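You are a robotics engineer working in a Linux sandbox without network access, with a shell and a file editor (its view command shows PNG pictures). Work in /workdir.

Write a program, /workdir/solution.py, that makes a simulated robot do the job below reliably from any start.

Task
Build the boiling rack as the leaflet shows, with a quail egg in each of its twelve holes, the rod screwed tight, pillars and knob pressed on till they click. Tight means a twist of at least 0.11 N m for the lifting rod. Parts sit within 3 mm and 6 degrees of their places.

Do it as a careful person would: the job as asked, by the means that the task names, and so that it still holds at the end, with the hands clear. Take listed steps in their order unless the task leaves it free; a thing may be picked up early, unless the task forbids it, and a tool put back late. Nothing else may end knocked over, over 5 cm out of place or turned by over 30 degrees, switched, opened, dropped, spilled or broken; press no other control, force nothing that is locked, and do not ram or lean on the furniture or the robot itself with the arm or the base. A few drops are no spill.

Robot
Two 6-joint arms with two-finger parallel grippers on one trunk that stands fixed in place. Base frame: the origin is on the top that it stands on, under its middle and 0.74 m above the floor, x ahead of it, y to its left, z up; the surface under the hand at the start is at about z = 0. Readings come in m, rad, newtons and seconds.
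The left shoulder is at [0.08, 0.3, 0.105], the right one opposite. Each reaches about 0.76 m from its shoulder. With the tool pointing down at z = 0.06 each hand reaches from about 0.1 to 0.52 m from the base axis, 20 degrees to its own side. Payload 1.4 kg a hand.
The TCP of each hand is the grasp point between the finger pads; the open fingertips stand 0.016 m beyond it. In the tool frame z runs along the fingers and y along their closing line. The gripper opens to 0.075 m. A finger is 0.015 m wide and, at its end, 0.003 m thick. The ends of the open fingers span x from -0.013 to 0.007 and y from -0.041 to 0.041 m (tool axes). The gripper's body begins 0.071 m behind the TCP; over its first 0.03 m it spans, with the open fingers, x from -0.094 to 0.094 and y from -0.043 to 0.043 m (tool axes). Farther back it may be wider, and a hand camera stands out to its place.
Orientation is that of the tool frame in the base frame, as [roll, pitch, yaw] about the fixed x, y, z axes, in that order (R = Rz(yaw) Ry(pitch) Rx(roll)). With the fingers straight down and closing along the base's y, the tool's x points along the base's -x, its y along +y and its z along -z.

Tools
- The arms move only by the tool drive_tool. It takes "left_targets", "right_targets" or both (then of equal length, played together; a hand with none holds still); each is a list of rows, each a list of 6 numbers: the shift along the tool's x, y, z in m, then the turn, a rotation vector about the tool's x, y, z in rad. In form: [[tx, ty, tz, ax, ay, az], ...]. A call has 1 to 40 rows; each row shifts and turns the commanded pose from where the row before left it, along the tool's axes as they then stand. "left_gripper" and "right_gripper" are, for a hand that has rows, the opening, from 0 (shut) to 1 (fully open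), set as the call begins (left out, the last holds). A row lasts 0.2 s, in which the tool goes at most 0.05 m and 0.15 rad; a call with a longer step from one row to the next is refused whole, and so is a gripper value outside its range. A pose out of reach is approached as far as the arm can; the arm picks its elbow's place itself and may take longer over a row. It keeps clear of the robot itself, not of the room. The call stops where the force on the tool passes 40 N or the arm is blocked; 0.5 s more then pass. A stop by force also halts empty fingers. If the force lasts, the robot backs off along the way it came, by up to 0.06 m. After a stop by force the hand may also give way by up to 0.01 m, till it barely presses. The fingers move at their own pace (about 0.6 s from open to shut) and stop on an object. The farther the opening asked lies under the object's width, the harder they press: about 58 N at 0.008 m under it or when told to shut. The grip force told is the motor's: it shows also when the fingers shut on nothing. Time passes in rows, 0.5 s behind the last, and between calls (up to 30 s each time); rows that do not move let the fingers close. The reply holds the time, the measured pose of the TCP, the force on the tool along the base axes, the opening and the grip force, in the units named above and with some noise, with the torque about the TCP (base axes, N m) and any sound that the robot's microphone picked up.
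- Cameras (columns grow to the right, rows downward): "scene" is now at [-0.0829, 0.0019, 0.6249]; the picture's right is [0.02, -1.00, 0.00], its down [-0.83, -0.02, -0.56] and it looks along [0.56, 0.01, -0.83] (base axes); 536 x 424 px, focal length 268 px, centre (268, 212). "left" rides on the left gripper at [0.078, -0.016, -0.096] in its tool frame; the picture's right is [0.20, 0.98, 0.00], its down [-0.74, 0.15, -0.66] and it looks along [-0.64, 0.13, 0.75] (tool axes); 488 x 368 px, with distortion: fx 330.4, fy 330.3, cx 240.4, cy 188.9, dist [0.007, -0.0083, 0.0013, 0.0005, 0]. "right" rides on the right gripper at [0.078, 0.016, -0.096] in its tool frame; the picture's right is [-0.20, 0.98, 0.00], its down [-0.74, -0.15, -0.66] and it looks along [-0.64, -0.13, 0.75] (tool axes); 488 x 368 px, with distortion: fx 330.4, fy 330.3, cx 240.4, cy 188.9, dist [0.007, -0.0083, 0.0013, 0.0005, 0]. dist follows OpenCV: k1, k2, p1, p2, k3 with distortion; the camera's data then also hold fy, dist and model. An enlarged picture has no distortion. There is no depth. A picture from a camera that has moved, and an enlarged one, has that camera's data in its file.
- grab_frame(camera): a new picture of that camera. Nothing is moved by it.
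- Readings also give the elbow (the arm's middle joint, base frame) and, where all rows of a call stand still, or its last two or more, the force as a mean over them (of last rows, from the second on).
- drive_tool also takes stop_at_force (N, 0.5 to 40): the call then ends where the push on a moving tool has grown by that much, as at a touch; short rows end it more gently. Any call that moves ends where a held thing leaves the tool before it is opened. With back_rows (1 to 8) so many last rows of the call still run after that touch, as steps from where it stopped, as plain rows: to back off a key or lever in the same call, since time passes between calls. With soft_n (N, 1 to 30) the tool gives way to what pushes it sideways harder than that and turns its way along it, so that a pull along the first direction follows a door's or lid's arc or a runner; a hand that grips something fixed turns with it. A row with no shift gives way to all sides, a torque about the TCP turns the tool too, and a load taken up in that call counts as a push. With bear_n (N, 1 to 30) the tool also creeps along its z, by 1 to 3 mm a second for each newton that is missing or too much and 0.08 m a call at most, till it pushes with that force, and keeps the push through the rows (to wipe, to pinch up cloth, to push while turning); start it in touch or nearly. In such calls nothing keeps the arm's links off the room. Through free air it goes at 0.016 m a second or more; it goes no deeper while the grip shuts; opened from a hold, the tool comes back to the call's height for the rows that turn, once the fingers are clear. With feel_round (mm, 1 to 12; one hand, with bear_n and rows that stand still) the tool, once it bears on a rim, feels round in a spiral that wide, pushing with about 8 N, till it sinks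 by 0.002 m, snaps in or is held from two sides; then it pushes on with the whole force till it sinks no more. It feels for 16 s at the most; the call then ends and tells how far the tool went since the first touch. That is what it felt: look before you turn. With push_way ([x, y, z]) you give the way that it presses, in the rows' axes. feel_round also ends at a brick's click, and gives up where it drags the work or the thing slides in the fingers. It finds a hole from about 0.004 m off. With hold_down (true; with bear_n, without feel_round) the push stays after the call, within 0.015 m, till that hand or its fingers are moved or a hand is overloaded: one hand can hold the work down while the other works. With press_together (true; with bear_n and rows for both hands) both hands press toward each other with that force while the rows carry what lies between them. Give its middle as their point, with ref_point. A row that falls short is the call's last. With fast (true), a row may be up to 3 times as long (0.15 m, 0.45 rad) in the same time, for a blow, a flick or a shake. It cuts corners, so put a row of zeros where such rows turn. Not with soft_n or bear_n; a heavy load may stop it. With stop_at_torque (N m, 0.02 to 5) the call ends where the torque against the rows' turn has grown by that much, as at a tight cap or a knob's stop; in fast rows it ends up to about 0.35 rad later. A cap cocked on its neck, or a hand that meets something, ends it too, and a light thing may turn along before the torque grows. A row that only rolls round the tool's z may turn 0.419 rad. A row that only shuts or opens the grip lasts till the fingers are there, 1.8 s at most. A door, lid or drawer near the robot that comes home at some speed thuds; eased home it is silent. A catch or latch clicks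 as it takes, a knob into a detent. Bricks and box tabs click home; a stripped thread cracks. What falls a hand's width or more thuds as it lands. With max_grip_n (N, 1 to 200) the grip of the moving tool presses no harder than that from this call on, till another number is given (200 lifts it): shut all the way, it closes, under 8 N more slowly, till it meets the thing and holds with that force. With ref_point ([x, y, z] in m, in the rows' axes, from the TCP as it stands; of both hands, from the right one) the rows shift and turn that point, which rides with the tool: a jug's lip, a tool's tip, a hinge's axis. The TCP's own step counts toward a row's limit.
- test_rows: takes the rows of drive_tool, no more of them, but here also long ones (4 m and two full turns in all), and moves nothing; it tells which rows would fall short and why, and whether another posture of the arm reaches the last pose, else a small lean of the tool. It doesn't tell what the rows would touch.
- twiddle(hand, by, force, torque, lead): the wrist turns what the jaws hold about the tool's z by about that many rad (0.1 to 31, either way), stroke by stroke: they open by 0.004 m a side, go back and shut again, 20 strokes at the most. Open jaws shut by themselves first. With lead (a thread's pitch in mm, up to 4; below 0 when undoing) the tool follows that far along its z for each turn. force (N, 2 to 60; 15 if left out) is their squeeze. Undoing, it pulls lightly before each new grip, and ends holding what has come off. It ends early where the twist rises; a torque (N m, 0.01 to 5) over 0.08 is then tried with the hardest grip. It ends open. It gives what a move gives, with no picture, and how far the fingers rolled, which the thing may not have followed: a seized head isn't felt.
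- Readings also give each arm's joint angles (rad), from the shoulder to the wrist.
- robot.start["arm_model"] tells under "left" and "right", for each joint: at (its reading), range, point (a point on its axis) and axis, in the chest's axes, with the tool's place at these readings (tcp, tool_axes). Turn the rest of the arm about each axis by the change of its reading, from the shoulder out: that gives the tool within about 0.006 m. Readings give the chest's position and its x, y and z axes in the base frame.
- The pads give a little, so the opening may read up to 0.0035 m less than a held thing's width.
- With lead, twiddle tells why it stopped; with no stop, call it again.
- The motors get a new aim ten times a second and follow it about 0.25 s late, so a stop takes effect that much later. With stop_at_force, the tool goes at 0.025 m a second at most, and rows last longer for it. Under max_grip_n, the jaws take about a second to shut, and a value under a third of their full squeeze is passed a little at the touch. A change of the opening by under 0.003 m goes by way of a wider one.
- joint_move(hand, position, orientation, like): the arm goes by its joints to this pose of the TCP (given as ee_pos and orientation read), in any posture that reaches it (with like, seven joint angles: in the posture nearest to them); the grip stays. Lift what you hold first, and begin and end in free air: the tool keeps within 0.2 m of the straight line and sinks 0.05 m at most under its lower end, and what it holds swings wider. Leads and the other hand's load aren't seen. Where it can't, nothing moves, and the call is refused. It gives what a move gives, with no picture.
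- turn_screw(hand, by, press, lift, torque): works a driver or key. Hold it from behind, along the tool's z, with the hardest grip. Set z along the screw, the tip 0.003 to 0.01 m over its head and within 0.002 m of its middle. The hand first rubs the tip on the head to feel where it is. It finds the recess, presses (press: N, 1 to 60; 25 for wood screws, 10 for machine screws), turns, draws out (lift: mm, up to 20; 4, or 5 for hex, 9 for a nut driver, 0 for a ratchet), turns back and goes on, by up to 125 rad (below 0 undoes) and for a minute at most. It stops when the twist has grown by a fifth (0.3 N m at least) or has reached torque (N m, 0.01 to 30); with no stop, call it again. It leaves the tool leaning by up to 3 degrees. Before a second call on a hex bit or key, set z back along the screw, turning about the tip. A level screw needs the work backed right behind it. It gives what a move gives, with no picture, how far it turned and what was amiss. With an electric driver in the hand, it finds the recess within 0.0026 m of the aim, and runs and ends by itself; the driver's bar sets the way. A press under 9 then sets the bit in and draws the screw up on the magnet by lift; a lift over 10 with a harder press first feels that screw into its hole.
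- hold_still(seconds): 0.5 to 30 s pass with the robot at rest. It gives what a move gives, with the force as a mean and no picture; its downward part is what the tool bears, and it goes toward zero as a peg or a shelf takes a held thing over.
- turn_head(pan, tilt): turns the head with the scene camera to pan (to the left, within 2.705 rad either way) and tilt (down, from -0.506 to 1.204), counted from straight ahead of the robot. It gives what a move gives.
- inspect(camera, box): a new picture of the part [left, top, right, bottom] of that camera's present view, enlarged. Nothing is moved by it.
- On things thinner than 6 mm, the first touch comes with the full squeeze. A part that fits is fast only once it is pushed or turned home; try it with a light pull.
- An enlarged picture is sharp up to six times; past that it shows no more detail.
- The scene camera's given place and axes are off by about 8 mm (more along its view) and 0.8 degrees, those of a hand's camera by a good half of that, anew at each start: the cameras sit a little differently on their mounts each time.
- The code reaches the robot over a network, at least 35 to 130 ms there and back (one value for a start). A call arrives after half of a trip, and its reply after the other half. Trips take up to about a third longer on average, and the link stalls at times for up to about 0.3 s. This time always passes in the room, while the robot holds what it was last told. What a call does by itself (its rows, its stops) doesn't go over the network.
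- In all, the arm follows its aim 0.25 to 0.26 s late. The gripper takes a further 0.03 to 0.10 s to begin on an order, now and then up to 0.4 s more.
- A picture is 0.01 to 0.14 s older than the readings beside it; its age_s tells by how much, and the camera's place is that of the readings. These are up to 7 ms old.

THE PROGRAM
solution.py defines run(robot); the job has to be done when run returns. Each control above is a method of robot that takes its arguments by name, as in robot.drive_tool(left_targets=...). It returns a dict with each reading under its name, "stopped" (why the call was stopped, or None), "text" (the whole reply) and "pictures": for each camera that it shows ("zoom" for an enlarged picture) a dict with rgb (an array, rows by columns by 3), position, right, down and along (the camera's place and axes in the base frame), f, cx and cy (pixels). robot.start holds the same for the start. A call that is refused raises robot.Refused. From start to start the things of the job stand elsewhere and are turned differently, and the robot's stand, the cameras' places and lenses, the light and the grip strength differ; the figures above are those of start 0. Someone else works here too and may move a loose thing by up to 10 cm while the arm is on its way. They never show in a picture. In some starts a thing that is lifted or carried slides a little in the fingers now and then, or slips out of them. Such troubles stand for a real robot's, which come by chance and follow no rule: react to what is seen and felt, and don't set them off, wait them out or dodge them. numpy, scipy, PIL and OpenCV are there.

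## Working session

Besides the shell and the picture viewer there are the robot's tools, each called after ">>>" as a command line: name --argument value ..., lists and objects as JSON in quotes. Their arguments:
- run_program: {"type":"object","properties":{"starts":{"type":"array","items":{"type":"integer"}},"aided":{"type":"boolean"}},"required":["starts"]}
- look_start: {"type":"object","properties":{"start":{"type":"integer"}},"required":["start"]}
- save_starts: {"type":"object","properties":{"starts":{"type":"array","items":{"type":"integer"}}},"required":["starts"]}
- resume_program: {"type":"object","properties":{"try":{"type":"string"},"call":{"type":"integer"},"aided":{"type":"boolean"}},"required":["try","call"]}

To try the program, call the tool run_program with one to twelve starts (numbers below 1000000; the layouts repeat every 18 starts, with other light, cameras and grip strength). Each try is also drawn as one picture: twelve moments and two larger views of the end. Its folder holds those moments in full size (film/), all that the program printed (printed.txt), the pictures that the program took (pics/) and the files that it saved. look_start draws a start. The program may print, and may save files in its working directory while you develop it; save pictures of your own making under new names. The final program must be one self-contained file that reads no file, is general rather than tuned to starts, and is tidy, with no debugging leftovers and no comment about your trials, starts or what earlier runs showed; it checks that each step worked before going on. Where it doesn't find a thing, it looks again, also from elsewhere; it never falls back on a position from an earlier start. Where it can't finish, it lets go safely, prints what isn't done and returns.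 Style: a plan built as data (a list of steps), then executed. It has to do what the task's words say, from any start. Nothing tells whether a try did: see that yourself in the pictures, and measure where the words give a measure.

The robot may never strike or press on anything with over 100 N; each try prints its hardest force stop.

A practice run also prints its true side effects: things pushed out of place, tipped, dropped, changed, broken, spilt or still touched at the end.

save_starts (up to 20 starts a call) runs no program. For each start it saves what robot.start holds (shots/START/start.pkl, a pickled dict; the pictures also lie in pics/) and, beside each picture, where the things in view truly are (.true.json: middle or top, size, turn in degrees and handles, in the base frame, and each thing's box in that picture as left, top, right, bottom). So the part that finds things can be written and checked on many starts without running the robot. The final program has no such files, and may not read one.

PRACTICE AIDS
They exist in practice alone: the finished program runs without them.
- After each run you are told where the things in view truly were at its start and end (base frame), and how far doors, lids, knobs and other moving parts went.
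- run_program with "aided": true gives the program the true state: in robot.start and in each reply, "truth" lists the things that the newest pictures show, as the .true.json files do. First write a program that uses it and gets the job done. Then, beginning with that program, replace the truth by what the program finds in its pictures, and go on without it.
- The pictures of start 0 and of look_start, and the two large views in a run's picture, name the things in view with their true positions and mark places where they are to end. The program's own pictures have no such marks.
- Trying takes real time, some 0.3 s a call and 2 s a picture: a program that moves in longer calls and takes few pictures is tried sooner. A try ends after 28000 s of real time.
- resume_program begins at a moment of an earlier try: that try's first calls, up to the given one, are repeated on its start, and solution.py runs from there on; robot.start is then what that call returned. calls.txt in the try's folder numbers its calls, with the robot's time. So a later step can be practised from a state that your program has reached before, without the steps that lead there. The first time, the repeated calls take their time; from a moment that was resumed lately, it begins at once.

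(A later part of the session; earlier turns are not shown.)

```bash
cd /workdir && cat src/50* src/60*
```

```text
# ---------------------------------------------------------------- the things on the table

class Thing:
    """A part at the pose T. Once it has a carrier (a plate or an arm), it moves with that."""

    def __init__(self, shape, T):
        self.shape, self.carrier, self.local, self.speckles = shape, None, T, None

    @property
    def T(self):
        return self.carrier.T @ self.local if self.carrier else self.local

    @T.setter
    def T(self, T):
        self.local = inv(self.carrier.T) @ T if self.carrier else T

    def attach(self, carrier):
        T, self.carrier = self.T, carrier
        self.T = T

    @property
    def in_cup(self):
        return bool(self.shape is EGG and not self.carrier and tilt(self.T) < 1)

    @property
    def middle(self):
        return apply(self.T, UP * self.shape.height / 2)

    def cloud(self):
        return apply(self.T, self.shape.cloud)

    def cover(self, margin=0.5 * MM):
        into_thing, middle = inv(self.T), self.middle
        extent = norm(self.cloud() - middle, axis=1).max() + margin

        def inside(points):
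            near = abs(points[..., 0] - middle[0]) < extent
            near[near] = self.shape.contains(apply(into_thing, points[near]), margin)
            return near
        return inside


def find_plates(robot, wide):
    """The base and the upper tier as the head camera sees them, by their shapes."""
    found = {}
    for guess in plate_guesses(wide, pose([0.35, 0, 0.01]), 0.55, count=4):
        view = enlarge(robot, "scene", wide, guess[:3, 3], 0.09)
        guess = plate_guesses(view, guess, 0.02, (0.96, 1, 1.04))[0]
        fit = Fit([view], BASE, guess, slack(0.03, 0.03, 0.05, 0.1), reach=4 * MM)
        fit = Fit([view], BASE, fit.T, slack(0.03, 0.03, 0.05, 0.1))
        if fit.share < 0.6:
            continue
        turns = [fit.T, fit.T @ pose(turn=UP * 60 * DEG)]
        if Fit([view], HUB, fit.T, slack(0.3 * MM)).share > 0.4:
            fits = [Fit([view], TIER, T, slack(0.03, 0.03, 0.05, 0.1)) for T in turns]
            found.setdefault(TIER, max(fits, key=lambda f: f.count).T)
        else:
            pegs = [sum(Outline(view, PEG, T @ pose(place)).score(T @ pose(place), np.zeros((1, 3)))[0]
                        for place in PEG_PLACES) for T in turns]
            found.setdefault(BASE, turns[np.argmax(pegs)])
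        if len(found) == 2:
            break
    return found


def spot(view, shape, lie, least):
    """(score, pose) wherever the view shows the outline of the shape, in the pose lie but for a level shift."""
    middle = apply(lie, UP * shape.height / 2)
    pad, (width, height) = 200, view.size
    maps = np.pad(view.edge_maps, ((0, 0), (pad, pad), (pad, pad)))
    score = np.zeros((height, width), np.float32)
    for rows in np.array_split(np.arange(height), 7):
        for columns in np.array_split(np.arange(width), 9):
            centre = np.array([columns.mean(), rows.mean()])
            T = moved(lie, view.on_level(centre, middle[2]) - middle)
            if view.scale(T[:3, 3]) < 700:
                continue
            outline = Outline(view, shape, T, spacing=2)
            offsets = np.round(outline.pixels(T) - centre).astype(int).clip(-pad, pad) + pad + [columns[0], rows[0]]
            total = sum(maps[d, y:y + len(rows), x:x + len(columns)] for d, (x, y) in zip(outline.directions(T), offsets))
            score[rows[0]:rows[-1] + 1, columns[0]:columns[-1] + 1] = total / max(len(offsets), 20)
    peaks = np.argwhere((score > least) & (score == cv2.dilate(score, np.ones((15, 15)))))
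    return [(score[y, x], moved(lie, view.on_level([x, y], middle[2]) - middle)) for y, x in peaks]


def looks_like(view, shape, T):
    """Whether the colours on and around a thing at T suit this shape."""
    red, green, blue = np.percentile(sample(view.smooth, view.project(apply(T, ring(
        0.6 * shape.radius, around(16), 0.75 * shape.height)))), 65, axis=0)
    ground = view.project(ring(shape.radius + 9 * MM, around(24)) + T[:3, 3])
    if shape is EGG:
        return 0.75 * red < green and blue < (view.wood_blueness + 0.38) * red and red > 70
    on_wood = sample(view.wood, ground).mean() > 0.3
    return on_wood and ((green < 0.5 * red) if shape is KNOB else (green > 0.55 * red and red > 45))


def lying(shape, bearing):
    """The pose of a part that has fallen over toward this bearing."""
    return pose(UP * shape.radius, UP * bearing) @ pose(turn=[0, np.pi / 2, 0])


class Room:
    """What is known of the table: the parts, and the places where something else may stand."""
    BEARINGS = np.arange(-100, 101) * DEG
    WANTED = {PILLAR: 3, ROD: 1, KNOB: 1, EGG: 12}

    def __init__(self, robot):
        self.robot = robot
        self.arms = [Arm(robot, "left"), Arm(robot, "right")]
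        self.things, self.base, self.tier = [], None, None
        self.wide, self.wood, self.horizon, self.clutter = None, 0, None, None

    def look(self, point, radius):
        return enlarge(self.robot, "scene", self.wide, point, radius)

    def all_of(self, shape):
        return [thing for thing in self.things if thing.shape is shape]

    def loose(self, shape):
        return [thing for thing in self.all_of(shape) if not thing.carrier]

    def missing(self):
        return [shape for shape, count in self.WANTED.items() if len(self.all_of(shape)) < count]

    def near(self, point, radius, but=()):
        return [t for t in self.things if t not in but and norm((t.middle - point)[:2]) < radius + t.shape.radius]

    def covers(self, point, but=()):
        """Tests for all that may hide something at this point."""
        cups = [Thing(CUP, egg.T) for egg in self.near(point, 0.06) if egg.in_cup]
        return [thing.cover() for thing in self.near(point, 0.13, but) + cups] + [arm.cover() for arm in self.arms]

    def level(self):
        """Finds both plates, and sets the head camera's pose right by the base, which stands level."""
        wide = View(self.robot.grab_frame(camera="scene")["pictures"]["scene"])
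        plates = find_plates(self.robot, wide)
        if len(plates) < 2:
            raise Trouble("the rack's two plates aren't both in sight")
        correction = levelled(plates[BASE], BASE_TOP) @ inv(plates[BASE])
        self.wide, wide.T = wide, correction @ wide.T
        self.base = Thing(BASE, correction @ plates[BASE])
        self.tier = Thing(TIER, levelled(correction @ plates[TIER], Plate.thickness))
        self.things = [self.base, self.tier]

    def fit_plate(self, plate, T):
        """The pose of a plate near T, by the head camera."""
        view, covers = self.look(T[:3, 3], 0.085), self.covers(T[:3, 3], but=[plate])
        guess = Fit([view], plate.shape, T, slack(0.01, 0.3 * MM, 0.003, 0.05), covers, 5 * MM).T
        fit = Fit([view], plate.shape, guess, slack(0.01, 2 * MM, 0.01, 0.05), covers, 1.5 * MM)
        dbg("head sees", plate.shape.name, fit.share, fit.count, between(T, fit.T) * [1e3, 1e3, 1e3, 57.3, 57.3, 57.3])
        if fit.share < 0.35 or fit.count < 60:
            raise Trouble(f"the head camera doesn't find the {plate.shape.name}")
        return fit.T

    def map_table(self):
        """Notes how far the bare table is seen to reach, and where unknown things stand on it."""
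        self.wide = wide = View(self.robot.grab_frame(camera="scene")["pictures"]["scene"], self.wide.T)
        _, labels, stats, _ = cv2.connectedComponentsWithStats(
            cv2.morphologyEx(wide.wood, cv2.MORPH_OPEN, np.ones((5, 5))).astype(np.uint8))
        self.wood = np.maximum(self.wood, labels == 1 + np.argmax(stats[1:, cv2.CC_STAT_AREA])).astype(np.float32)
        spans = np.arange(0.1, 1.2, 0.004)
        rays = wide.eye * [1, 1, 0] + ring(spans, self.BEARINGS[:, None])
        self.horizon = median_filter(((sample(self.wood, wide.project(rays)) > 0.5) * spans).max(1), 5)

    def beyond(self, points):
        """How far points lie past the end of the bare table, where a leaflet or a wall begins."""
        offset = np.moveaxis(points - self.wide.eye, -1, 0)
        return np.hypot(*offset[:2]) - np.interp(heading(offset), self.BEARINGS, self.horizon)

    def ground(self):
        return self.wide.on_level(np.moveaxis(np.indices(self.wood.shape)[::-1], 0, -1), 0.0)

    def map_clutter(self):
        ground = self.ground()
        unknown = (self.wood < 0.5) & (self.beyond(ground) < -0.01)
        for thing in self.things:
            shadow = self.wide.on_level(self.wide.project(thing.middle), 0.0)
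            unknown &= norm(ground - shadow, axis=-1) > max(thing.shape.radius + 0.02, 1.5 * thing.middle[2] + 0.04)
        self.clutter = cv2.GaussianBlur(unknown.astype(np.float32), (0, 0), 5)

    def risk(self, points):
        """A measure for how far these points stray among things that were not measured."""
        low = np.clip((0.17 - points[:, 2]) / 0.04, 0, 1)
        past = np.maximum(self.beyond(points) + 0.015 - 0.1 * points[:, 2], 0)
        return past.max() / 0.01 + 2 * (low * sample(self.clutter, self.wide.project(points))).max()

    def tiles(self):
        """Enlarged pictures that together show all of the table within the arms' reach."""
        ground, size = self.ground(), self.wide.size * self.wide.focal[0] / 950
        reach = np.min([norm(ground - arm.points[0], axis=-1) for arm in self.arms], 0)
        todo = (self.wide.wood > 0.5) & (self.beyond(ground) < 0) & (reach < 0.66) & (ground[..., 0] > 0.06)
        corners = np.argwhere(todo)[:, ::-1]
        low, high = np.maximum(corners.min(0) - [0, 0.15 * size[1]], 0), corners.max(0) - size
        xs, ys = (np.linspace(a, max(a, b), int(max(b - a, 0) / (0.8 * s)) + 2) for a, b, s in zip(low, high, size))
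        boxes = [np.round([x, y, x + size[0], y + size[1]]).astype(int).tolist() for x in xs for y in ys]
        return [View(self.robot.inspect(camera="scene", box=box)["pictures"]["zoom"], self.wide.T)
                for box in boxes if todo[box[1]:box[3], box[0]:box[2]].mean() > 0.04]

    def search(self):
        """Looks the table over for the parts that aren't known yet: standing ones first, then fallen ones."""
        self.map_table()
        tiles = self.tiles()
        for shape in self.missing():
            self.confirm(tiles, shape, [pose(UP * {EGG: EGG_IN_CUP, ROD: BOARD_TOP}.get(shape, 0))])
        for shape in self.missing():
            self.confirm(tiles, shape, [lying(shape, bearing) for bearing in around(8 if shape is EGG else 24)])

    def confirm(self, tiles, shape, lies):
        """Takes a closer look at each place where the shape seems to lie so, and notes those where it does."""
        least = {EGG: 0.3, KNOB: 0.25}.get(shape, 0.2)
        seen = [(score, T) for view in tiles for lie in lies for score, T in spot(view, shape, lie, least)
                if self.beyond(T[:3, 3]) < 0.012 and looks_like(view, shape, T)]
        fresh = [T for T in distinct(seen, 0.025) if not self.near(Thing(shape, T).middle, 0.9 * shape.radius)]
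        wanted, found = self.WANTED[shape] - len(self.all_of(shape)), []
        for T in fresh[:wanted + 4]:
            thing = Thing(shape, T)
            view = self.look(thing.middle, 0.7 * shape.height)
            covers = self.covers(thing.middle) + [Thing(CUP, T).cover()] * thing.in_cup
            fit = locate(view, shape, T, 5 * MM, slack(5 * MM, spin=0.2 * (tilt(T) > 1)), covers)
            dbg("candidate", shape.name, fit.T[:3, 3] * 1000, "score", max(s for s, U in seen if U is T), "share", fit.share, fit.count, "agree", fit.agreement())
            if fit.share > 0.5 and fit.agreement() > least:
                found.append((fit.share + fit.agreement(), fit.T))
        self.things += [Thing(shape, T) for T in distinct(found, 1.8 * shape.radius)[:wanted]]

    def obstacles(self, but=()):
        """Points on all that is known to stand on the table."""
        clouds = [thing.cloud() for thing in self.things if thing not in but]
        return np.vstack(clouds + [apply(egg.T, CUP.cloud) for egg in self.things if egg.in_cup])


# ---------------------------------------------------------------- getting about

HAND_CORNERS = np.array([[x, side * y, z] for side in (-1, 1) for x, y, z in [
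    (6, 25, 16), (-38, 35, -20), (-97, 45, -55), (-90, 45, -95), (8, 45, -65), (-80, 25, -170), (45, 25, -105),
    (100, 35, -92), (110, 30, -115)]]) * MM


def clearance(arm, T, width, cloud):
    """How near the hand at T comes to the cloud's points, to the table or to the robot's own posts."""
    corners = apply(T, HAND_CORNERS[HAND_CORNERS[:, 2] < 0])
    posts = arm.points[0] * [[1, 1, 0], [1, -1, 0], [0.3, 0, 0]] + np.outer([0.14, 0.14, 1], UP)
    offsets = np.maximum(corners[:, None] - posts, [-np.inf, -np.inf, 0])
    gap = min(corners[:, 2].min(), norm(offsets, axis=-1).min() - 0.055)
    near = cloud[norm(cloud - T[:3, 3], axis=1) < 0.24]
    return hand_distance(apply(inv(T), near), width, arm.side).min(initial=gap)


def travel(room, arm, q, opening=None):
    """Takes the arm to these joint readings by the shortest way that clears everything."""
    cloud = room.obstacles(but=[arm.load])
    tree = cKDTree(cloud)
    carried = apply(arm.load.local, arm.load.shape.cloud) if arm.load else np.zeros((1, 3))
    width = max(arm.width, opening or 0)

    def trouble_at(joints):
        T = arm.pose_at(joints)
        gap = min(clearance(arm, T, width, cloud), tree.query(apply(T, carried))[0].min())
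        return gap, room.risk(apply(T, np.vstack([HAND_CORNERS, carried[::15]]))), T[:3, 3]

    def via(joints, height, reach):
        T = arm.pose_at(joints)
        inward = (arm.points[0] - T[:3, 3]) * [1, 1, 0] * max(1 - reach / arm.reach(T[:3, 3]), 0)
        return arm.solve_leaning(moved(T, inward + UP * max(height - T[2, 3], 0)))

    ends, options = [trouble_at(arm.aim), trouble_at(q)], []
    for height, reach in [(0, 1)] + [(h, r) for h in (0.1, 0.14, 0.18, 0.22, 0.27) for r in (1, 0.4, 0.32)]:
        path = [via(arm.aim, height, 1), via(arm.aim, height, reach), via(q, height, reach), via(q, height, 1)]
        path = [arm.aim] + [p for p in path if p is not None] + [q]
        path = [a for a, b in zip(path, path[1:]) if abs(a - b).max() > 0.01] + [q]
        cost = 0.0
        for a, b in zip(path, path[1:]):
            for joints in np.linspace(a, b, int(abs(a - b).max() / 0.06) + 2)[1:]:
                gap, risk, at = trouble_at(joints)
                wanted = min(0.025, *(end_gap + 0.15 * norm((at - end_at)[:2]) for end_gap, _, end_at in ends))
                cost = max(cost, (wanted - gap) / 0.003, risk - max(end[1] for end in ends))
        options.append((cost, path))
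        if cost < 0.7:
            break
    cost, path = min(options, key=lambda option: option[0])
    dbg("travel", arm.name, "option", len(options), "cost", cost) if cost > 0.7 else None
    if not arm.drive(path[1:] or path, opening=opening):
        raise Trouble(f"the {arm.name} arm was stopped on its way")


def park(room, arm):
    if abs(arm.aim - PARKED).max() > 0.05:
        travel(room, arm, PARKED)


def sight_plate(room, arm, plate, view, rough=False):
    """Sets the pose of the hand camera's view right by the plate's holes. Tells whether it could."""
    covers = room.covers(plate.middle, but=[plate])
    guess = plate.T
    if rough:
        guess = plate_guesses(view, guess, 0.07, (0.9, 0.95, 1, 1.05, 1.1))[0]
        guess = Fit([view], plate.shape, guess, slack(0.03, 0.03, 0.12, 0.12), covers, 6 * MM).T
    guess = Fit([view], plate.shape, guess, slack(0.01, 0.01, 0.03, 0.03), covers, 5 * MM).T
    fit = Fit([view], plate.shape, guess, slack(0.01, 0.01, 0.03, 0.03), covers, 1.5 * MM)
    dbg("sight", plate.shape.name, "share", fit.share, fit.count, between(plate.T, fit.T) * [1e3, 1e3, 1e3, 57.3, 57.3, 57.3]) if rough or fit.share < 0.8 else None
    if fit.share < 0.5 or fit.count < 60:
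        return False
    view.T = plate.T @ inv(fit.T) @ view.T
    return True


def viewpoints(room, arm, count):
    """Postures, as unlike each other as may be, in which the hand's camera sees a plate from a safe height."""
    cloud, chance, found = room.obstacles(), np.random.default_rng(0), []
    for plate in [room.base, room.base, room.tier] * 250:
        yaw = heading(plate.middle - arm.points[0]) + chance.uniform(-1.6, 1.6)
        T = tool_pose([0, 0, 0], yaw, chance.uniform(-0.1, 0.6)) @ pose(turn=[chance.uniform(-0.3, 0.3), 0, 0])
        ahead = np.array([chance.uniform(-0.2, 0.2), chance.uniform(-0.25, -0.15), 1]) * chance.uniform(0.2, 0.3)
        T = moved(T, plate.middle - apply(T @ arm.mount, ahead))
        if T[2, 3] > 0.085 and room.risk(apply(T, HAND_CORNERS)) < 0.3 and clearance(arm, T, FULL_OPENING, cloud) > 0.05:
            q = arm.solve(T, 0.1)
            found += [] if q is None else [(q, plate)]
    chosen = found[:1]
    while len(chosen) < min(count, len(found)):
        chosen.append(max(found, key=lambda f: min(norm((f[0] - c[0]) * [2, 2, 1.5, 1, 2, 0.6]) for c in chosen)))
    dbg("viewpoints", arm.name, len(found))
    return sorted(chosen, key=lambda c: c[0][5])


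def calibrate(room, arm):
    """Finds the arm's errors from where its camera truly is, by the plates, in several postures."""
    sightings, views = [], []
    for q, plate in viewpoints(room, arm, 10):
        travel(room, arm, q, FULL_OPENING)
        arm.rest()
        views.append(arm.look())
        if sight_plate(room, arm, plate, views[-1], rough=True):
            sightings.append((arm.joints, views[-1].T))
    park(room, arm)
    if len(sightings) < 6:
        raise Trouble(f"the {arm.name} hand's camera doesn't find the plates")
    misfit = arm.calibrate(sightings, views)
    dbg("calibrated", arm.name, "misfit", misfit, "off", arm.offsets / DEG, "sag", arm.sag, "shift", arm.shift / MM, "mount", arm.mount[:3, 3] / MM)
```

```bash
cd /workdir && cat src/70*; cat exp/e9.py exp/e10.py
```

```text
# ---------------------------------------------------------------- picking up and setting down

class Grip:
    """How a kind of part is handled. Lengths are given in mm.

    height: where it is pinched, over its foot; pinch: that point in the tool frame; gap: the air on each side
    between the open fingers; mouth: how high over its seat it first touches; play: how far off it may be there.
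    """

    def __init__(self, height, pinch, width, gap, force, mouth, play):
        self.height, self.pinch, self.width, self.force = height * MM, np.array(pinch) * MM, width * MM, force
        self.opening, self.mouth, self.play = (width + 2 * gap) * MM, mouth * MM, play * MM
        self.rise = max(mouth + 10, 22) * MM

    def tool(self, T, yaw, lean):
        return T @ tool_pose(UP * self.height, yaw, lean, self.pinch)


GRIPS = {
    PILLAR: Grip(28, (-1, 0, 2), 14, 8, 200, 10, 0.8),
    EGG: Grip(19, (0, 0, 9.5), 27, 5, 9, 1, 1.0),
    TIER: Grip(10.5, (0, 0, 9), 24, 8, 200, 10, 1.0),
    ROD: Grip(76, (0, 0, 9), 24, 9, 200, 66, 0.8),
    KNOB: Grip(18.5, (-1, 0, 5), 32, 7, 200, 10, 0.8),
}
YAWS = around(24)
LIFT = 22 * MM  # frees a part from its cup or peg


def posture_costs(room, arm, thing, T, lean, rise):
    """For each of YAWS, counted about the thing's axis: how awkward it is to hold it at T so, with this lean."""
    grip, cloud = GRIPS[thing.shape], room.obstacles(but=[thing])
    offset = cloud - apply(T, UP * grip.height)
    cloud = cloud[(offset[:, 2] > -5 * MM) | (norm(offset[:, :2], axis=1) > 0.05)]
    costs = np.full(len(YAWS), np.inf)
    for i, yaw in enumerate(YAWS):
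        poses = [moved(grip.tool(T, yaw, lean), UP * rise * part) for part in (1, 0.5, 0)]
        aside = abs(wrapped(heading(poses[0][:, 1]) - np.pi / 2 - heading(T[:3, 3] - arm.points[0])))
        high = arm.solve(poses[0]) if aside < 2 and abs(poses[0][2, 1]) < 0.2 and poses[0][2, 2] < -0.4 else None
        low = None if high is None else arm.solve(poses[-1])
        if low is not None:
            gap = min(clearance(arm, tool, grip.opening, cloud) for tool in poses)
            leeway = min(arm.leeway(high), arm.leeway(low), low[2] - 0.35)
            costs[i] = ((max(0.012 - gap, 0) / 0.0035) ** 2 + room.risk(apply(poses[-1], HAND_CORNERS))
                        + 8 * max(0.14 - leeway, 0) + 0.2 * aside ** 2 + 2 * arm.reach(T[:3, 3]))
    return costs


def plan_carry(room, thing, goals, rise):
    """The best way to carry a thing to one of the goals: (cost, arm, yaw, lean, goal)."""
    best = (np.inf,)
    turns = np.subtract.outer(range(len(YAWS)), range(len(YAWS)))
    barred = np.where((turns % (len(YAWS) // 3) > 0) & (thing.shape is TIER), np.inf, 0)
    for lean in np.array([0, 6, 12, -8, 18, 24, -16, 30, 36, 42]) * DEG:
        for arm in room.arms:
            if 3 * abs(lean) + 2 * arm.reach(thing.middle) + 2 * min(arm.reach(g[:3, 3]) for g in goals) > best[0]:
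                continue
            taking = 3 * abs(lean) + posture_costs(room, arm, thing, thing.T, lean, LIFT)
            for goal in goals if taking.min() < best[0] else []:
                total = (barred + posture_costs(room, arm, thing, goal, lean, rise)).min(1) + taking
                if total.min() < best[0]:
                    best = total.min(), arm, YAWS[total.argmin()], lean, goal
    dbg("plan", thing.shape.name, thing.middle, best[0], *([best[1].name, np.array(best[2:4]) / DEG] if best[1:] else []))
    return best


def see(room, arm, thing, T, span, tip=0.0):
    """The pose of a thing near T, as the hand's camera sees it. tip is how far it may be expected to tilt."""
    shape, middle = thing.shape, Thing(thing.shape, T).middle
    view = arm.look() if shape is TIER else arm.look(middle, max(0.42 * shape.height, shape.radius) + span + 4 * MM)
    covers = room.covers(middle, but=[thing])
    if shape is TIER:
        T = plate_guesses(view, T, 0.02)[0] if span > 10 * MM else T
        T = Fit([view], shape, T, slack(0.01, 0.01, 0.05, 0.1), covers, 4 * MM).T
        fit = Fit([view], shape, T, slack(0.01, 0.01, 0.05, 0.1), covers, 1 * MM)
    else:
        fit = locate(view, shape, T, span, slack(span, span, tip * (shape is not EGG), 0.05 * (tilt(T) > 1)), covers)
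    dbg("see", shape.name, "share", fit.share, fit.count, "agree", fit.agreement(), "off", between(T, fit.T) * [1e3, 1e3, 1e3, 57.3, 57.3, 57.3], "pinch", apply(inv(arm.T) @ fit.T, UP * GRIPS[shape].height) / MM)
    if fit.share < 0.4 or fit.count < 25:
        raise Trouble(f"the {shape.name} isn't where it should be")
    if shape is EGG and thing.speckles:
        T, agreement = thing.speckles.match(view, fit.T)
        T, agreement = thing.speckles.match(view, Fit([view], EGG, T, slack(span, span), covers, 0.6 * MM).T)
        dbg("speckles", tilt(T) / DEG, agreement)
        return T if agreement > 0.5 else fit.T
    thing.last_seen = view
    return fit.T


def close_in(room, arm, thing, seen, tolerance):
    """Centres the open fingers on a thing that was seen at this pose. Returns its pose as last seen."""
    grip = GRIPS[thing.shape]
    for tries in range(12):
        seen = see(room, arm, thing, seen, 4 * MM)
        shift = apply(seen, UP * grip.height) - apply(arm.T, grip.pinch)
        dbg("pick error", shift @ arm.T[:3, :3] / MM)
        if np.all(abs(shift @ arm.T[:3, :3]) < np.array(tolerance) * MM * (1 + tries / 10)):
            return seen
        arm.nudge(shift)
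    raise Trouble(f"the fingers can't be centred on the {thing.shape.name}")


def grasp(arm, thing, seen):
    arm.rest(4, opening=0, max_grip_n=GRIPS[thing.shape].force)
    dbg("gripped", arm.width / MM, arm.read("finger_force"))
    thing.T, arm.load = seen, thing
    thing.attach(arm)


def pick(room, arm, thing, yaw, lean):
    grip = GRIPS[thing.shape]
    back = UP * (0.018 if thing.shape is ROD else thing.shape.height - grip.height + 0.03)
    travel(room, arm, arm.solve_leaning(moved(grip.tool(thing.T, yaw, lean), back)), grip.opening + 0.015)
    thing.speckles = None
    seen = see(room, arm, thing, thing.T, 14 * MM)
    arm.glide(grip.tool(seen, yaw, lean), opening=grip.opening)
    seen = close_in(room, arm, thing, seen, (1.5, 0.6 if thing.shape is EGG else 0.9, 1.3))
    if thing.shape is EGG:
        thing.speckles = Speckles(thing.last_seen, seen)
    thing.last_seen = None
    grasp(arm, thing, seen)
    arm.glide(moved(arm.T, UP * LIFT))
    see_load(room, arm)


def see_load(room, arm):
    """Measures how the held part sits in the fingers."""
    if arm.width < GRIPS[arm.load.shape].width - 6 * MM:
        raise Trouble(f"the {arm.load.shape.name} isn't in the hand")
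    arm.load.T = see(room, arm, arm.load, arm.load.T, 4 * MM, 0.02)


def carry(room, arm, goal, rise):
    """Takes the held part to this height over goal."""
    thing = arm.load
    up = thing.local[:3, 2]
    lean, yaw = np.arctan2(-up[0], -up[2]), heading(thing.local[1]) - np.pi / 2
    costs = posture_costs(room, arm, thing, goal @ pose(turn=UP * yaw), lean, rise)
    every = len(YAWS) // 3 if thing.shape is TIER else 1
    for turn in YAWS[::every][np.argsort(costs[::every])][:np.sum(costs[::every] < 12)]:
        q = arm.solve(moved(goal, UP * rise, UP * turn) @ inv(thing.local), 0.02)
        if q is not None:
            travel(room, arm, q)
            return see_load(room, arm)
    raise Trouble(f"the {thing.shape.name} can't be brought to its place as it is held")


def load_pose(room, arm):
    """Where the held part is, measured against the rack."""
    if arm.load.shape is TIER:
        return room.fit_plate(arm.load, arm.load.T)
    plate, view = room.tier if room.tier.carrier is room.base else room.base, arm.look()
    told = view.T
    if not sight_plate(room, arm, plate, view):
        raise Trouble("the rack isn't where it was")
    before, room.base.T = room.base.T, levelled(told @ inv(view.T) @ room.base.T, BASE_TOP)
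    return room.base.T @ inv(before) @ view.T @ inv(told) @ arm.load.T


def off_seat(room, arm, seat):
    """The shift and turn that would take the held part to its seat, a pose in the base's frame."""
    T = load_pose(room, arm)
    change = between(T, room.base.T @ seat)
    spin = wrapped(3 * (heading((room.base.T @ seat)[:, 0]) - heading(T[:, 0]))) / 3 * (arm.load.shape is TIER)
    return change[:3], np.cross(T[:3, 2], UP) + UP * spin


def line_up(room, arm, seat):
    """Brings the held part upright and just over the mouth of its seat. Returns the air that is left."""
    thing, grip = arm.load, GRIPS[arm.load.shape]
    for tries in range(20):
        shift, turn = off_seat(room, arm, seat)
        aside, air, ease = norm(shift[:2]), -shift[2] - grip.mouth, 1 + tries / 15
        dbg("line up", shift[:2] / MM, "air", air / MM, "turn", turn / DEG)
        straight = norm(turn) < (0.7 if thing.shape is TIER else 1.6) * DEG * ease
        if straight and aside < grip.play * ease and air < 5 * MM:
            return air
        shift[2] = np.clip(air, 2 * MM + min(aside / 2, 2 * MM), 4 * MM) - air
        if not straight or norm(shift) > 5 * MM:
            arm.glide(moved(thing.T, shift, turn) @ inv(thing.local))
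        else:
            arm.nudge(shift)
    raise Trouble(f"the {thing.shape.name} can't be lined up")


def set_in(room, arm, seat):
    """Sets the held part into the mouth of its seat, shaking it a little so that it finds its way."""
    grip = GRIPS[arm.load.shape]
    inside = max(grip.mouth - 3 * MM, 1.2 * MM)
    for attempt in range(5):
        depth = line_up(room, arm, seat) + arm.slop + 1.5 * MM
        arm.step(arm.T[:3, 3] - arm.pose_at(arm.aim)[:3, 3] - UP * depth, [UP * 3 * MM, *(0.7 * SHIVER)])
        for more in range(3):
            shift, turn = off_seat(room, arm, seat)
            dbg("set in", shift / MM, "turn", turn / DEG, "lag", (arm.T - arm.pose_at(arm.aim))[2, 3] / MM, "slop", arm.slop / MM)
            if -shift[2] < inside:
                return -shift[2]
            arm.step(shift * [1, 1, 0] - UP * 2.5 * MM, (0.8 + 0.15 * attempt) * SHIVER)
        arm.glide(moved(arm.T, UP * 6 * MM))
        see_load(room, arm)
    raise Trouble(f"the {arm.load.shape.name} doesn't go into its place")


def press_on(room, arm, seat):
    """Presses the held part home till it clicks."""
    arm.sounds = []
    left = set_in(room, arm, seat)
    for push in [left] + [5 * MM] * 8:
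        if any("snap" in sound or "click" in sound for sound in arm.sounds):
            break
        arm.step(-UP * push)
        dbg_force(arm, "press")
    else:
        arm.drive([arm.joints])
        raise Trouble(f"the {arm.load.shape.name} doesn't click")
    arm.drive([arm.joints])


def release(arm):
    thing, arm.load = arm.load, None
    thing.attach(None)
    arm.rest(3, opening=GRIPS[thing.shape].opening)


def draw_back(arm, rise):
    arm.drive([arm.solve_leaning(moved(arm.T, UP * rise * part)) for part in (0.3, 0.6, 1)], 0.015)
def fetch(room, shape, seats):
    plans = [(*plan_carry(room, t, [room.base.T @ s for s in seats], GRIPS[shape].rise), t) for t in room.loose(shape)]
    cost, arm, yaw, lean, goal, thing = min(plans, key=lambda p: p[0])
    seat = inv(room.base.T) @ goal
    for other in room.arms:
        if other is not arm: park(room, other)
    pick(room, arm, thing, yaw, lean)
    if shape is TIER: room.base.T = levelled(room.fit_plate(room.base, room.base.T), BASE_TOP)
    carry(room, arm, room.base.T @ seat, GRIPS[shape].rise)
    return arm, thing, seat
def fix(room, thing, seat):
    thing.carrier, thing.local = room.base, seat
def run(robot):
    room = Room(robot)
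    for arm in room.arms:
        arm.drive([arm.aim + [0, -0.15, -0.05, 0, 0, 0], PARKED])
    room.level()
    room.search()
    room.map_clutter()
    for arm in room.arms:
        calibrate(room, arm)
    dbg_save(room)
    seats = [pose(p) for p in PEG_PLACES]
    for k in range(3):
        arm, thing, seat = fetch(room, PILLAR, seats)
        seats = [s for s in seats if norm(s - seat) > 0.01]
        press_on(room, arm, seat); dbg("DONE", off_seat(room, arm, seat))
        release(arm); fix(room, thing, seat); draw_back(arm, 0.05)
        dbg_save(room)
    arm, thing, seat = fetch(room, TIER, [pose(UP * 49 * MM)])
    left = set_in(room, arm, seat)
    arm.step(-UP * left, 0.5 * SHIVER); dbg("DONE", off_seat(room, arm, seat)); dbg_truth(room, thing.middle, "tier")
    release(arm); fix(room, thing, seat); draw_back(arm, 0.03); arm.look(); dbg_truth(room, thing.middle, "tier"); dbg_truth(room, thing.middle, "base")
    dbg_save(room)
    arm, thing, seat = fetch(room, ROD, [pose()])
    left = set_in(room, arm, seat)
    dbg_save(room)
    for k in range(7):
        arm.step(-UP * 9 * MM, 0.3 * SHIVER); shift, turn = off_seat(room, arm, seat); dbg("rod", shift / MM, turn / DEG); dbg_force(arm, "down"); dbg_truth(room, thing.middle, "rod")
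        if (arm.T - arm.pose_at(arm.aim))[2, 3] > 0.012: break
    room.look(thing.middle, 0.08)
    dbg_save(room)
def swing(arm, start, angle, axis, drop=0.0, **options):
    count = int(abs(angle) / 0.14) + 1
    path = [arm.solve(pose(axis - UP * drop * part, UP * angle * part) @ pose(-axis) @ start, 0.01) for part in np.arange(count + 1) / count]
    if any(q is None for q in path): raise Trouble("swing out of reach")
    return arm.drive(path, **options)
def plan_stroke(room, rod):
    best = (0,)
    for lean in np.array([0, 6, 12, 18, 24]) * DEG:
        for arm in room.arms:
            good = posture_costs(room, arm, rod, moved(rod.T, -UP * 2 * MM), lean, 10 * MM) < 3.5
            for first in range(len(YAWS)):
                steps = np.argmin(np.roll(good, -first - 1)[::-1]) - 1
                if steps - 12 * lean > best[0]:
                    best = steps - 12 * lean, arm, YAWS[first], lean, steps * YAWS[1]
    return best[1:]
def run(robot):
    room, _ = dbg_load(robot)
    arm = room.arms[1]; rod = arm.load; seat = pose(); grip = GRIPS[ROD]
    arm.drive([arm.joints]); release(arm); rod.attach(room.base)
    arm, yaw, lean, span = plan_stroke(room, rod); dbg("stroke", arm.name, yaw / DEG, lean / DEG, span / DEG)
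    yaw += heading(rod.T[:, 0])
    at = rod.T[:3, 3]
    travel(room, arm, arm.solve(grip.tool(pose(at), yaw, lean)), 0.06)
    for stroke in range(14):
        arm.rest(1, opening=grip.opening)
        seen = close_in(room, arm, rod, pose(at), (1.5, 1.2, 2))
        grasp(arm, rod, seen)
        at = seen[:3, 3]; start = moved(arm.T, -UP * (arm.slop + 4 * MM))
        parts = 2 if stroke < 5 else 8
        for k in range(parts):
            swing(arm, pose(at, -UP * span * k / parts) @ pose(-at) @ start, -span / parts, at); dbg_force(arm, "turn")
        before = room.base.T
        view = arm.look(); told = view.T; sight_plate(room, arm, room.tier, view, True); room.base.T = levelled(told @ inv(view.T) @ room.base.T, BASE_TOP)
        dbg_truth(room, rod.middle, "base"); see_load(room, arm)
        shift, turn = off_seat(room, arm, seat); dbg("STROKE", stroke, shift / MM, turn / DEG, between(before, room.base.T)[[0, 1, 5]] * [1e3, 1e3, 57.3], arm.sounds)
        arm.drive([arm.joints]); release(arm); rod.attach(room.base)
        at = rod.T[:3, 3]
        dbg_save(room, (yaw, lean, span))
        if any("crack" in s for s in arm.sounds): break
        swing(arm, grip.tool(pose(at), yaw - span, lean), span, at)
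```

```bash
cd /workdir && cat tools/build.sh tools/logwrap.py tools/dev.py tools/embed.py tools/sub.py tools/mont.py; cat runs/015_start7/printed.txt | head -80
```

```text
#!/bin/bash
# build.sh            -> clean solution.py (dbg lines stripped)
# build.sh dev [exp]  -> with logging wrapper (and an experiment that overrides run)
cd /workdir
if [ "$1" = dev ]; then cat src/[0-9]*.py $2 tools/logwrap.py > solution.py; else cat src/[0-9]*.py | grep -v '^\s*dbg(' > solution.py; fi
python3 -m py_compile solution.py && wc -l solution.py


# ---- development only
import pickle as _pickle, time as _time, traceback as _tb
np.set_printoptions(suppress=True, precision=2, linewidth=200)
class _Logged:
    def __init__(self, robot):
        self._robot, self.start, self.Refused, self.log = robot, robot.start, robot.Refused, []
        self.truth = robot.start.get("truth")
        self.log.append(("start", {}, robot.start))
    def __getattr__(self, name):
        def call(**k):
            r = getattr(self._robot, name)(**k)
            d = dict(r); d["pictures"] = {c: {a: b for a, b in p.items() if a != "rgb"} for c, p in r.get("pictures", {}).items()}
            self.log.append((name, k, d))
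            self.truth = r.get("truth") or self.truth
            odd = [l for l in r["text"].split("\n") if not l.startswith(("t:", "left_", "right_", "chest", "head", "taken", "left joints allow", "right joints allow")) and "an f, cx" not in l]
            if odd: print(f"   [{len(self.log)-1} {name}]", " | ".join(odd)[:400])
            return r
        return call
_run = run
def run(robot):
    global _R
    _R = r = _Logged(robot); t = _time.time(); c = _time.process_time()
    try:
        _run(r)
    except Exception:
        print(_tb.format_exc())
    _pickle.dump(r.log, open("log.pkl", "wb"))
    print("real", round(_time.time() - t), "cpu", round(_time.process_time() - c), "calls", len(r.log) - 1)
    print(" " * 3000)
def dbg(*a):
    print(f"  {len(_R.log)-1}:", *[round(float(x), 3) if isinstance(x, (float, np.floating)) else x for x in a])
import io as _io, base64 as _b64, zlib as _zlib
_SHAPES = {k: v for k, v in list(globals().items()) if isinstance(v, (Turned, Plate))}
_CLASSES = {k: v for k, v in list(globals().items()) if isinstance(v, type) and v.__module__ == Room.__module__}
class _P(_pickle.Pickler):
    def persistent_id(self, o):
        if isinstance(o, _Logged): return "robot"
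        if isinstance(o, (Turned, Plate)): return next(k for k, v in _SHAPES.items() if v is o)
        if isinstance(o, type) and _CLASSES.get(o.__name__) is o: return o.__name__
def dbg_save(room, extra=None):
    for k in ("smooth", "blueness", "greyness", "edge_maps", "wood"): room.wide.__dict__.pop(k, None)
    for t in room.things: t.last_seen = None
    f = _io.BytesIO(); _P(f).dump((room, extra))
    open(f"state_{len(_R.log) - 1}.bin", "wb").write(_zlib.compress(f.getvalue()))
def dbg_load(robot):
    class U(_pickle.Unpickler):
        def persistent_load(s, k): return robot if k == "robot" else globals()[k]
    room, extra = U(_io.BytesIO(_zlib.decompress(_b64.b64decode(_STATE)))).load()
    now = robot.start
    robot.start = _pickle.loads(_zlib.decompress(_b64.b64decode(_START)))
    robot.log[0] = ("start", {}, robot.start)
    for arm in room.arms:
        arm.__dict__ = {**Arm(robot, arm.name).__dict__, **arm.__dict__}
    room.__dict__ = {**Room(robot).__dict__, **room.__dict__}
    return room, extra
def dbg_truth(room, point, name=""):
    ts = [t for t in _R.truth or [] if name in t["name"]]
    if ts:
        t = min(ts, key=lambda t: norm(np.array(t["centre"]) - point))
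        extra = ""
        if "fresh" in t["name"]:
            a = abs(t["tilt"] - 90) * DEG; b = np.arange(0, 40) * DEG; lean = np.hypot(a, b)
            extra = "LEAN %.0f" % (lean[np.argmin(abs(34 * np.cos(lean) + 27 * (np.sin(a) + np.sin(b)) - np.diff(t["foot_top_z"])[0] / MM))] / DEG)
        dbg("TRUTH", t["name"], t["centre"], "yaw", t["yaw"], "tilt", t.get("tilt"), t.get("foot_top_z"), extra)
def dbg_force(arm, tag):
    dbg(tag, "F", arm.read("ft_force"), "M", arm.read("torque"), "pos", arm.T[:3, 3] / MM, "lag", between(arm.T, arm.pose_at(arm.aim)) * [1e3, 1e3, 1e3, 57.3, 57.3, 57.3], "w", arm.width / MM)
import sys,glob,pickle,os
import numpy as np, cv2
_src=''.join(open(f).read() for f in sorted(glob.glob('/workdir/src/[0-9]*.py')))
open('/tmp/sol_all.py','w').write(_src)
exec(compile(_src,'/tmp/sol_all.py','exec'))
np.set_printoptions(suppress=True,precision=3,linewidth=200)
def load(run):
    L=pickle.load(open(f'/workdir/runs/{run}/log.pkl','rb'))
    fs=[f for f in sorted(glob.glob(f'/workdir/runs/{run}/pics/*.png'),key=lambda f:int(os.path.basename(f).split('_')[0])) if not os.path.basename(f).startswith('000')]
    out=[];last=L[0][2]
    n=sum(len(l[2]['pictures']) for l in L[1:]); fs=fs[len(fs)-n:]
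    for call,(name,k,r,*_) in enumerate(L[1:],1):
        if 'left_ee_pos' in r: last=r
        for c,p in r['pictures'].items():
            p=dict(p); p['file']=fs[len(out)]; p['rgb']=cv2.imread(p['file'])[:,:,::-1].copy(); p['cam']=k['camera']; p['call']=call; p['zoom']=c=='zoom'; p['read']=last; p['truth']=r.get('truth'); p['name']=os.path.basename(p['file'])[:-4]
            out.append(p)
    return L,out
def draw(fit,size=420,pad=14):
    ims=[];i=0
    for o in fit.outlines:
        u=o.pixels(fit.T); m=fit.matched[i:i+len(u)]; i+=len(u)
        c=(u.min(0)+u.max(0))/2; h=(u.max(0)-u.min(0)).max()/2+pad; s=size/2/h
        im=cv2.warpAffine(o.view.rgb,np.array([[s,0,size/2-s*c[0]],[0,s,size/2-s*c[1]]]),(size,size),flags=cv2.INTER_CUBIC)
        for p,ok in zip((u-c)*s+size/2,m): cv2.circle(im,tuple(np.round(p*8).astype(int)),6,(0,255,0) if ok else (255,0,255),-1,cv2.LINE_AA,3)
        ims.append(im)
    return ims
def sheet(ims,cols,fn='/tmp/m.png'):
    h=max(i.shape[0] for i in ims);w=max(i.shape[1] for i in ims); W=np.zeros((h*((len(ims)+cols-1)//cols),w*cols,3),np.uint8)
    for k,im in enumerate(ims): W[k//cols*h:k//cols*h+im.shape[0],k%cols*w:k%cols*w+im.shape[1]]=im
    cv2.imwrite(fn,W[:,:,::-1])
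def dbg(*a): print("  ",*[round(float(x),3) if isinstance(x,(float,np.floating)) else x for x in a])
import zlib,io
class FakeRobot:
    def __init__(s,start): s.start=start
def state(run,call=None):
    fs=sorted(glob.glob(f'/workdir/runs/{run}/**/state_*.bin',recursive=True),key=lambda f:int(f.split('_')[-1][:-4]))
    f=[f for f in fs if call is None or int(f.split('_')[-1][:-4])<=call][-1]
    L=pickle.load(open(f'/workdir/runs/{run}/log.pkl','rb')); rb=FakeRobot(L[0][2])
    class U(pickle.Unpickler):
        def persistent_load(s,k): return rb if k=='robot' else globals()[k]
    return U(io.BytesIO(zlib.decompress(open(f,'rb').read()))).load()[0]
class Replay:
    """plays the logged replies back in order, so that the program can be rerun offline"""
    class Refused(Exception): pass
    def __init__(s,run,first=0):
        s.L,P=load(run); s.start=s.L[0][2]; s.i=first; it=iter(P)
        for name,k,r,*_ in s.L[1:]:
            for c in r['pictures']: r['pictures'][c]=next(it)
    def __getattr__(s,name):
        def call(**k):
            s.i+=1
            if s.i>=len(s.L) or s.L[s.i][0]!=name: raise SystemExit(f'replay ends at {s.i}: {name}')
            return s.L[s.i][2]
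        return call
def dbg_save(*a): pass
if os.path.exists('/tmp/m.png'): os.remove('/tmp/m.png')
#!/usr/bin/env python3
# embed.py RUN CALL : append the saved state of that moment to solution.py (development only)
import sys,base64,pickle,zlib,numpy as np
run,call=sys.argv[1:3]
st=pickle.load(open(f'/workdir/runs/{run}/log.pkl','rb'))[0][2]
for p in st['pictures'].values(): p['rgb']=np.zeros_like(p['rgb'])
with open('/workdir/solution.py','a') as f:
    f.write('_STATE = %r\n'%base64.b64encode(open(f'/workdir/runs/{run}/state_{call}.bin','rb').read()))
    f.write('_START = %r\n'%base64.b64encode(zlib.compress(pickle.dumps(st))))
def sub(fn,a,b,n=1):
    fn='/workdir/'+(fn if '/' in fn else 'src/'+[f for f in __import__('os').listdir('/workdir/src') if f.startswith(fn)][0])
    s=open(fn).read(); assert a in s,(fn,a); open(fn,'w').write(s.replace(a,b) if n==0 else s.replace(a,b,n))
def cut(fn,a,b,new):
    fn='/workdir/'+(fn if '/' in fn else 'src/'+[f for f in __import__('os').listdir('/workdir/src') if f.startswith(fn)][0])
    s=open(fn).read(); i=s.index(a); j=s.index(b,i+1) if b else len(s); open(fn,'w').write(s[:i]+new+s[j:])
#!/usr/bin/env python3
"""mont.py out cols scale files..."""
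import sys
from PIL import Image, ImageDraw
out, cols, sc = sys.argv[1], int(sys.argv[2]), float(sys.argv[3])
fs = sys.argv[4:]
ims = [Image.open(f).convert('RGB') for f in fs]
ims = [im.resize((int(im.width*sc), int(im.height*sc)), Image.LANCZOS) for im in ims]
w = max(i.width for i in ims); h = max(i.height for i in ims)
rows = (len(ims)+cols-1)//cols
W = Image.new('RGB', (w*cols, h*rows))
d = ImageDraw.Draw(W)
for k, im in enumerate(ims):
    W.paste(im, ((k % cols)*w, (k//cols)*h))
    p = fs[k].split('/')
    d.text(((k % cols)*w+2, (k//cols)*h+2), p[-1][:-4], fill=(255, 255, 0))
W.save(out)
  2: stroke right 105.0 0.0 210.0
  5: see rod share 0.863 195 agree 0.548 off [-2.36  0.42  0.72  0.   -0.    0.  ] pinch [-3.48  0.15  8.79]
  5: pick error [-3.48  0.15 -0.21]
  7: see rod share 0.827 187 agree 0.572 off [ 0.34 -1.06 -0.4   0.   -0.    0.  ] pinch [0.6  0.16 9.18]
  7: pick error [0.6  0.16 0.18]
  8: gripped 23.0 58.0
  9: turn F [2.6 1.3 4.4] M [-0.1   0.41  0.07] pos [259.05 -53.88 106.63] lag [-0.33 -0.27 -7.56 -1.    0.81 -0.84] w 23.0
  10: turn F [2.6 2.4 7.5] M [-0.41 -0.04  0.05] pos [258.08 -54.85 106.29] lag [-0.36  0.79 -7.22  0.02  0.51 -0.7 ] w 23.0
  11: sight upper tier share 0.95 285 [-0.82  0.72  0.54  0.21  0.01  0.12]
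  11: TRUTH egg rack base [0.238, -0.058, 0.016] yaw -70.0 tilt 0 [0.0, 0.031] 
  12: see rod share 0.791 159 agree 0.503 off [-1.42  0.56  0.21  0.17  0.57 -0.  ] pinch [0.63 0.32 9.46]
  13: STROKE 0 [-0.3   0.41 -5.28] [ 0.06 -0.06  0.  ] [-0.82  0.89  0.12] ['snap']
  18: see rod share 0.792 179 agree 0.558 off [ 0.26  1.46  0.6   0.   -0.    0.  ] pinch [-0.74 -0.88  7.02]
  18: pick error [-0.74 -0.88 -1.98]
  19: gripped 22.8 57.7
  20: turn F [1.5 0.9 4. ] M [ 0.09 -0.04  0.1 ] pos [259.12 -54.99 103.33] lag [-2.05  0.98 -7.16 -0.3   1.06 -0.83] w 22.7
  21: turn F [3.1 1.2 6. ] M [-0.38  0.28  0.09] pos [256.98 -54.3  102.48] lag [-0.22  2.23 -6.31  0.38  0.29 -0.47] w 22.7
  22: sight upper tier share 0.959 283 [-0.28 -0.66  0.33  0.14  0.04 -0.02]
  22: TRUTH egg rack base [0.238, -0.058, 0.016] yaw -70.0 tilt 0 [0.0, 0.031] 
  23: see rod share 0.772 152 agree 0.497 off [-0.8   1.41  0.26  0.56  0.41 -0.  ] pinch [-0.53  0.38  6.46]
  24: STROKE 1 [-0.18  0.17 -4.69] [-0.04 -0.08  0.  ] [-0.33 -0.54 -0.01] ['snap']
  29: see rod share 0.832 188 agree 0.57 off [ 0.06  1.46  0.7   0.   -0.    0.  ] pinch [-0.45 -1.56  7.06]
  29: pick error [-0.45 -1.56 -1.94]
  31: see rod share 0.844 189 agree 0.566 off [-0.18  0.27 -0.09  0.   -0.    0.  ] pinch [ 0.67 -0.66  9.65]
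  31: pick error [ 0.67 -0.66  0.65]
  32: gripped 22.7 58.0
  33: turn F [1.8 0.4 4. ] M [-0.15  0.32  0.1 ] pos [259.06 -53.83 105.15] lag [-1.05  1.09 -7.11 -0.5   1.   -0.72] w 22.3
  34: turn F [4.1 1.6 7.4] M [-0.44  0.29  0.04] pos [257.44 -55.84 104.99] lag [ 0.31  2.09 -6.96  0.31  0.13 -0.3 ] w 22.3
  35: sight upper tier share 0.953 285 [-0.45 -0.34  0.33  0.23  0.12 -0.09]
  35: TRUTH egg rack base [0.238, -0.058, 0.016] yaw -70.0 tilt 0 [0.0, 0.031] 
  36: see rod share 0.762 144 agree 0.479 off [-0.36  1.25  0.17  0.54  0.27  0.  ] pinch [1.06 0.38 9.48]
  37: STROKE 2 [-0.22  0.14 -4.19] [-0.02 -0.02  0.  ] [-0.55 -0.19 -0.08] ['snap']
  42: see rod share 0.857 192 agree 0.56 off [-0.01  1.56  0.36  0.   -0.    0.  ] pinch [-0.95 -0.88  8.01]
  42: pick error [-0.95 -0.88 -0.99]
  43: gripped 22.6 58.0
  44: turn F [ 1.2 -1.5  2.6] M [-0.1   0.32  0.08] pos [257.84 -54.72 102.76] lag [-1.06  1.02 -6.94 -0.33  1.15 -0.95] w 22.6
  45: turn F [ 0.  -1.4  3.8] M [-0.16  0.07  0.09] pos [256.5  -54.68 102.75] lag [ 0.54  2.13 -6.93  0.3   0.68 -0.41] w 22.6
  46: sight upper tier share 0.963 285 [-0.05 -0.06  0.78  0.12 -0.02  0.13]
  46: TRUTH egg rack base [0.238, -0.058, 0.016] yaw -70.0 tilt 0 [0.0, 0.031] 
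  47: see rod share 0.766 147 agree 0.505 off [-0.76  1.4   0.28  0.48  0.66  0.  ] pinch [-0.19  0.38  7.41]
  48: STROKE 3 [-0.3   0.12 -3.57] [-0.07 -0.01  0.  ] [-0.03  0.04  0.13] ['snap']
  53: see rod share 0.819 185 agree 0.565 off [ 0.49  0.11  0.24  0.   -0.    0.  ] pinch [ 1.51 -1.72  8.24]
  53: pick error [ 1.51 -1.72 -0.76]
  55: see rod share 0.801 181 agree 0.553 off [ 0.31  0.37  0.1   0.   -0.    0.  ] pinch [ 1.58 -1.32  9.09]
  55: pick error [ 1.58 -1.32  0.09]
  56: gripped 22.6 57.8
  57: turn F [1.1 0.3 2.6] M [-0.07  0.33  0.05] pos [258.52 -53.81 104.51] lag [ 0.08  1.25 -7.85 -0.44  1.09 -1.12] w 22.5
  58: turn F [3.8 2.7 6.1] M [-0.63  0.32  0.09] pos [257.61 -56.96 103.85] lag [ 1.32  1.92 -7.2   0.28  0.59 -0.18] w 22.5
  59: sight upper tier share 0.956 284 [ 0.09 -0.76  0.35  0.21 -0.17 -0.07]
  59: TRUTH egg rack base [0.238, -0.059, 0.016] yaw -70.0 tilt 0 [0.0, 0.031] 
  60: see rod share 0.704 138 agree 0.509 off [-0.22  1.17 -0.29  0.42  0.46 -0.  ] pinch [1.81 0.36 9.39]
  61: STROKE 4 [-0.18  0.23 -3.11] [ 0.06 -0.02  0.  ] [ 0.23 -0.61 -0.05] ['snap']
  66: see rod share 0.774 175 agree 0.554 off [ 0.94  1.18  0.51  0.   -0.   -0.  ] pinch [ 1.76 -0.71  8.11]
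  66: pick error [ 1.76 -0.71 -0.89]
  68: see rod share 0.802 178 agree 0.613 off [ 0.09 -0.44 -0.28  0.   -0.   -0.  ] pinch [ 2.97 -0.99  8.33]
  68: pick error [ 2.97 -0.99 -0.67]
  70: see rod share 0.812 182 agree 0.596 off [ 0.18  0.06 -0.16  0.   -0.    0.  ] pinch [ 2.78 -0.44  9.75]
  70: pick error [ 2.78 -0.44  0.75]
  72: see rod share 0.8 180 agree 0.577 off [ 0.19 -0.27  0.37  0.   -0.   -0.  ] pinch [ 2.47 -0.17  9.88]
  72: pick error [ 2.47 -0.17  0.88]
  74: see rod share 0.812 182 agree 0.573 off [ 0.07 -0.5  -0.41  0.   -0.   -0.  ] pinch [ 2.25 -1.06  9.77]
  74: pick error [ 2.25 -1.06  0.77]
  76: see rod share 0.812 182 agree 0.593 off [-0.63  0.53  0.17  0.   -0.   -0.  ] pinch [ 1.49 -1.58 10.08]
  76: pick error [ 1.49 -1.58  1.08]
  77: gripped 22.9 57.8
  78: turn F [2.7 0.3 5.1] M [-0.09  0.44  0.11] pos [256.71 -53.29 104.73] lag [ 0.03 -0.11 -7.63 -0.36  0.88 -1.21] w 22.8
  79: turn F [-0.2 -0.4  3.5] M [-0.36  0.24  0.09] pos [257.27 -54.02 104.9 ] lag [ 0.05  0.85 -7.78 -0.28  1.21 -1.62] w 22.8
  80: turn F [0.5 0.9 3. ] M [-0.28  0.36  0.11] pos [257.9  -54.22 104.94] lag [ 0.04  0.99 -7.82 -0.25  1.26 -1.4 ] w 22.8
  81: turn F [1.1 0.2 3.2] M [-0.18  0.33  0.02] pos [258.03 -53.99 104.53] lag [ 0.45  0.42 -7.41 -0.18  1.11 -1.12] w 22.8
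  82: turn F [3.9 2.9 5.9] M [-0.21  0.21  0.06] pos [258.47 -55.24 104.01] lag [ 0.35  1.14 -6.88  0.12  0.85 -0.9 ] w 22.8
  83: turn F [2.9 1.4 6.5] M [-0.02  0.01  0.07] pos [258.77 -55.95 103.56] lag [ 0.1   1.22 -6.44  0.45  0.69 -1.13] w 22.8
  84: turn F [4.4 1.8 5.1] M [-0.12  0.31  0.09] pos [257.59 -56.44 104.06] lag [ 1.07  1.12 -6.94  0.61  0.6  -0.68] w 22.8
  85: turn F [4.2 3.9 7.2] M [-0.81  0.29  0.04] pos [257.58 -57.74 103.73] lag [ 0.61  1.99 -6.61  0.39  0.3  -0.12] w 22.8
  86: sight upper tier share 0.959 283 [-0.12 -0.95  0.51  0.23 -0.1  -0.23]
  86: TRUTH egg rack base [0.237, -0.059, 0.016] yaw -70.0 tilt 0 [0.0, 0.031] 
  87: see rod share 0.74 148 agree 0.498 off [-0.19  1.19  0.46  0.52  0.18 -0.  ] pinch [1.73 0.38 9.64]
  88: STROKE 5 [-0.21  0.29 -2.55] [0.09 0.02 0.  ] [-0.04 -0.78 -0.23] ['snap']
  93: see rod share 0.796 180 agree 0.602 off [ 0.61  0.9   0.62  0.   -0.   -0.  ] pinch [ 1.59 -1.29  8.48]
  93: pick error [ 1.59 -1.29 -0.52]
  95: see rod share 0.807 180 agree 0.571 off [-0.16 -0.17 -0.18  0.   -0.    0.  ] pinch [ 2.52 -0.63 11.22]
```

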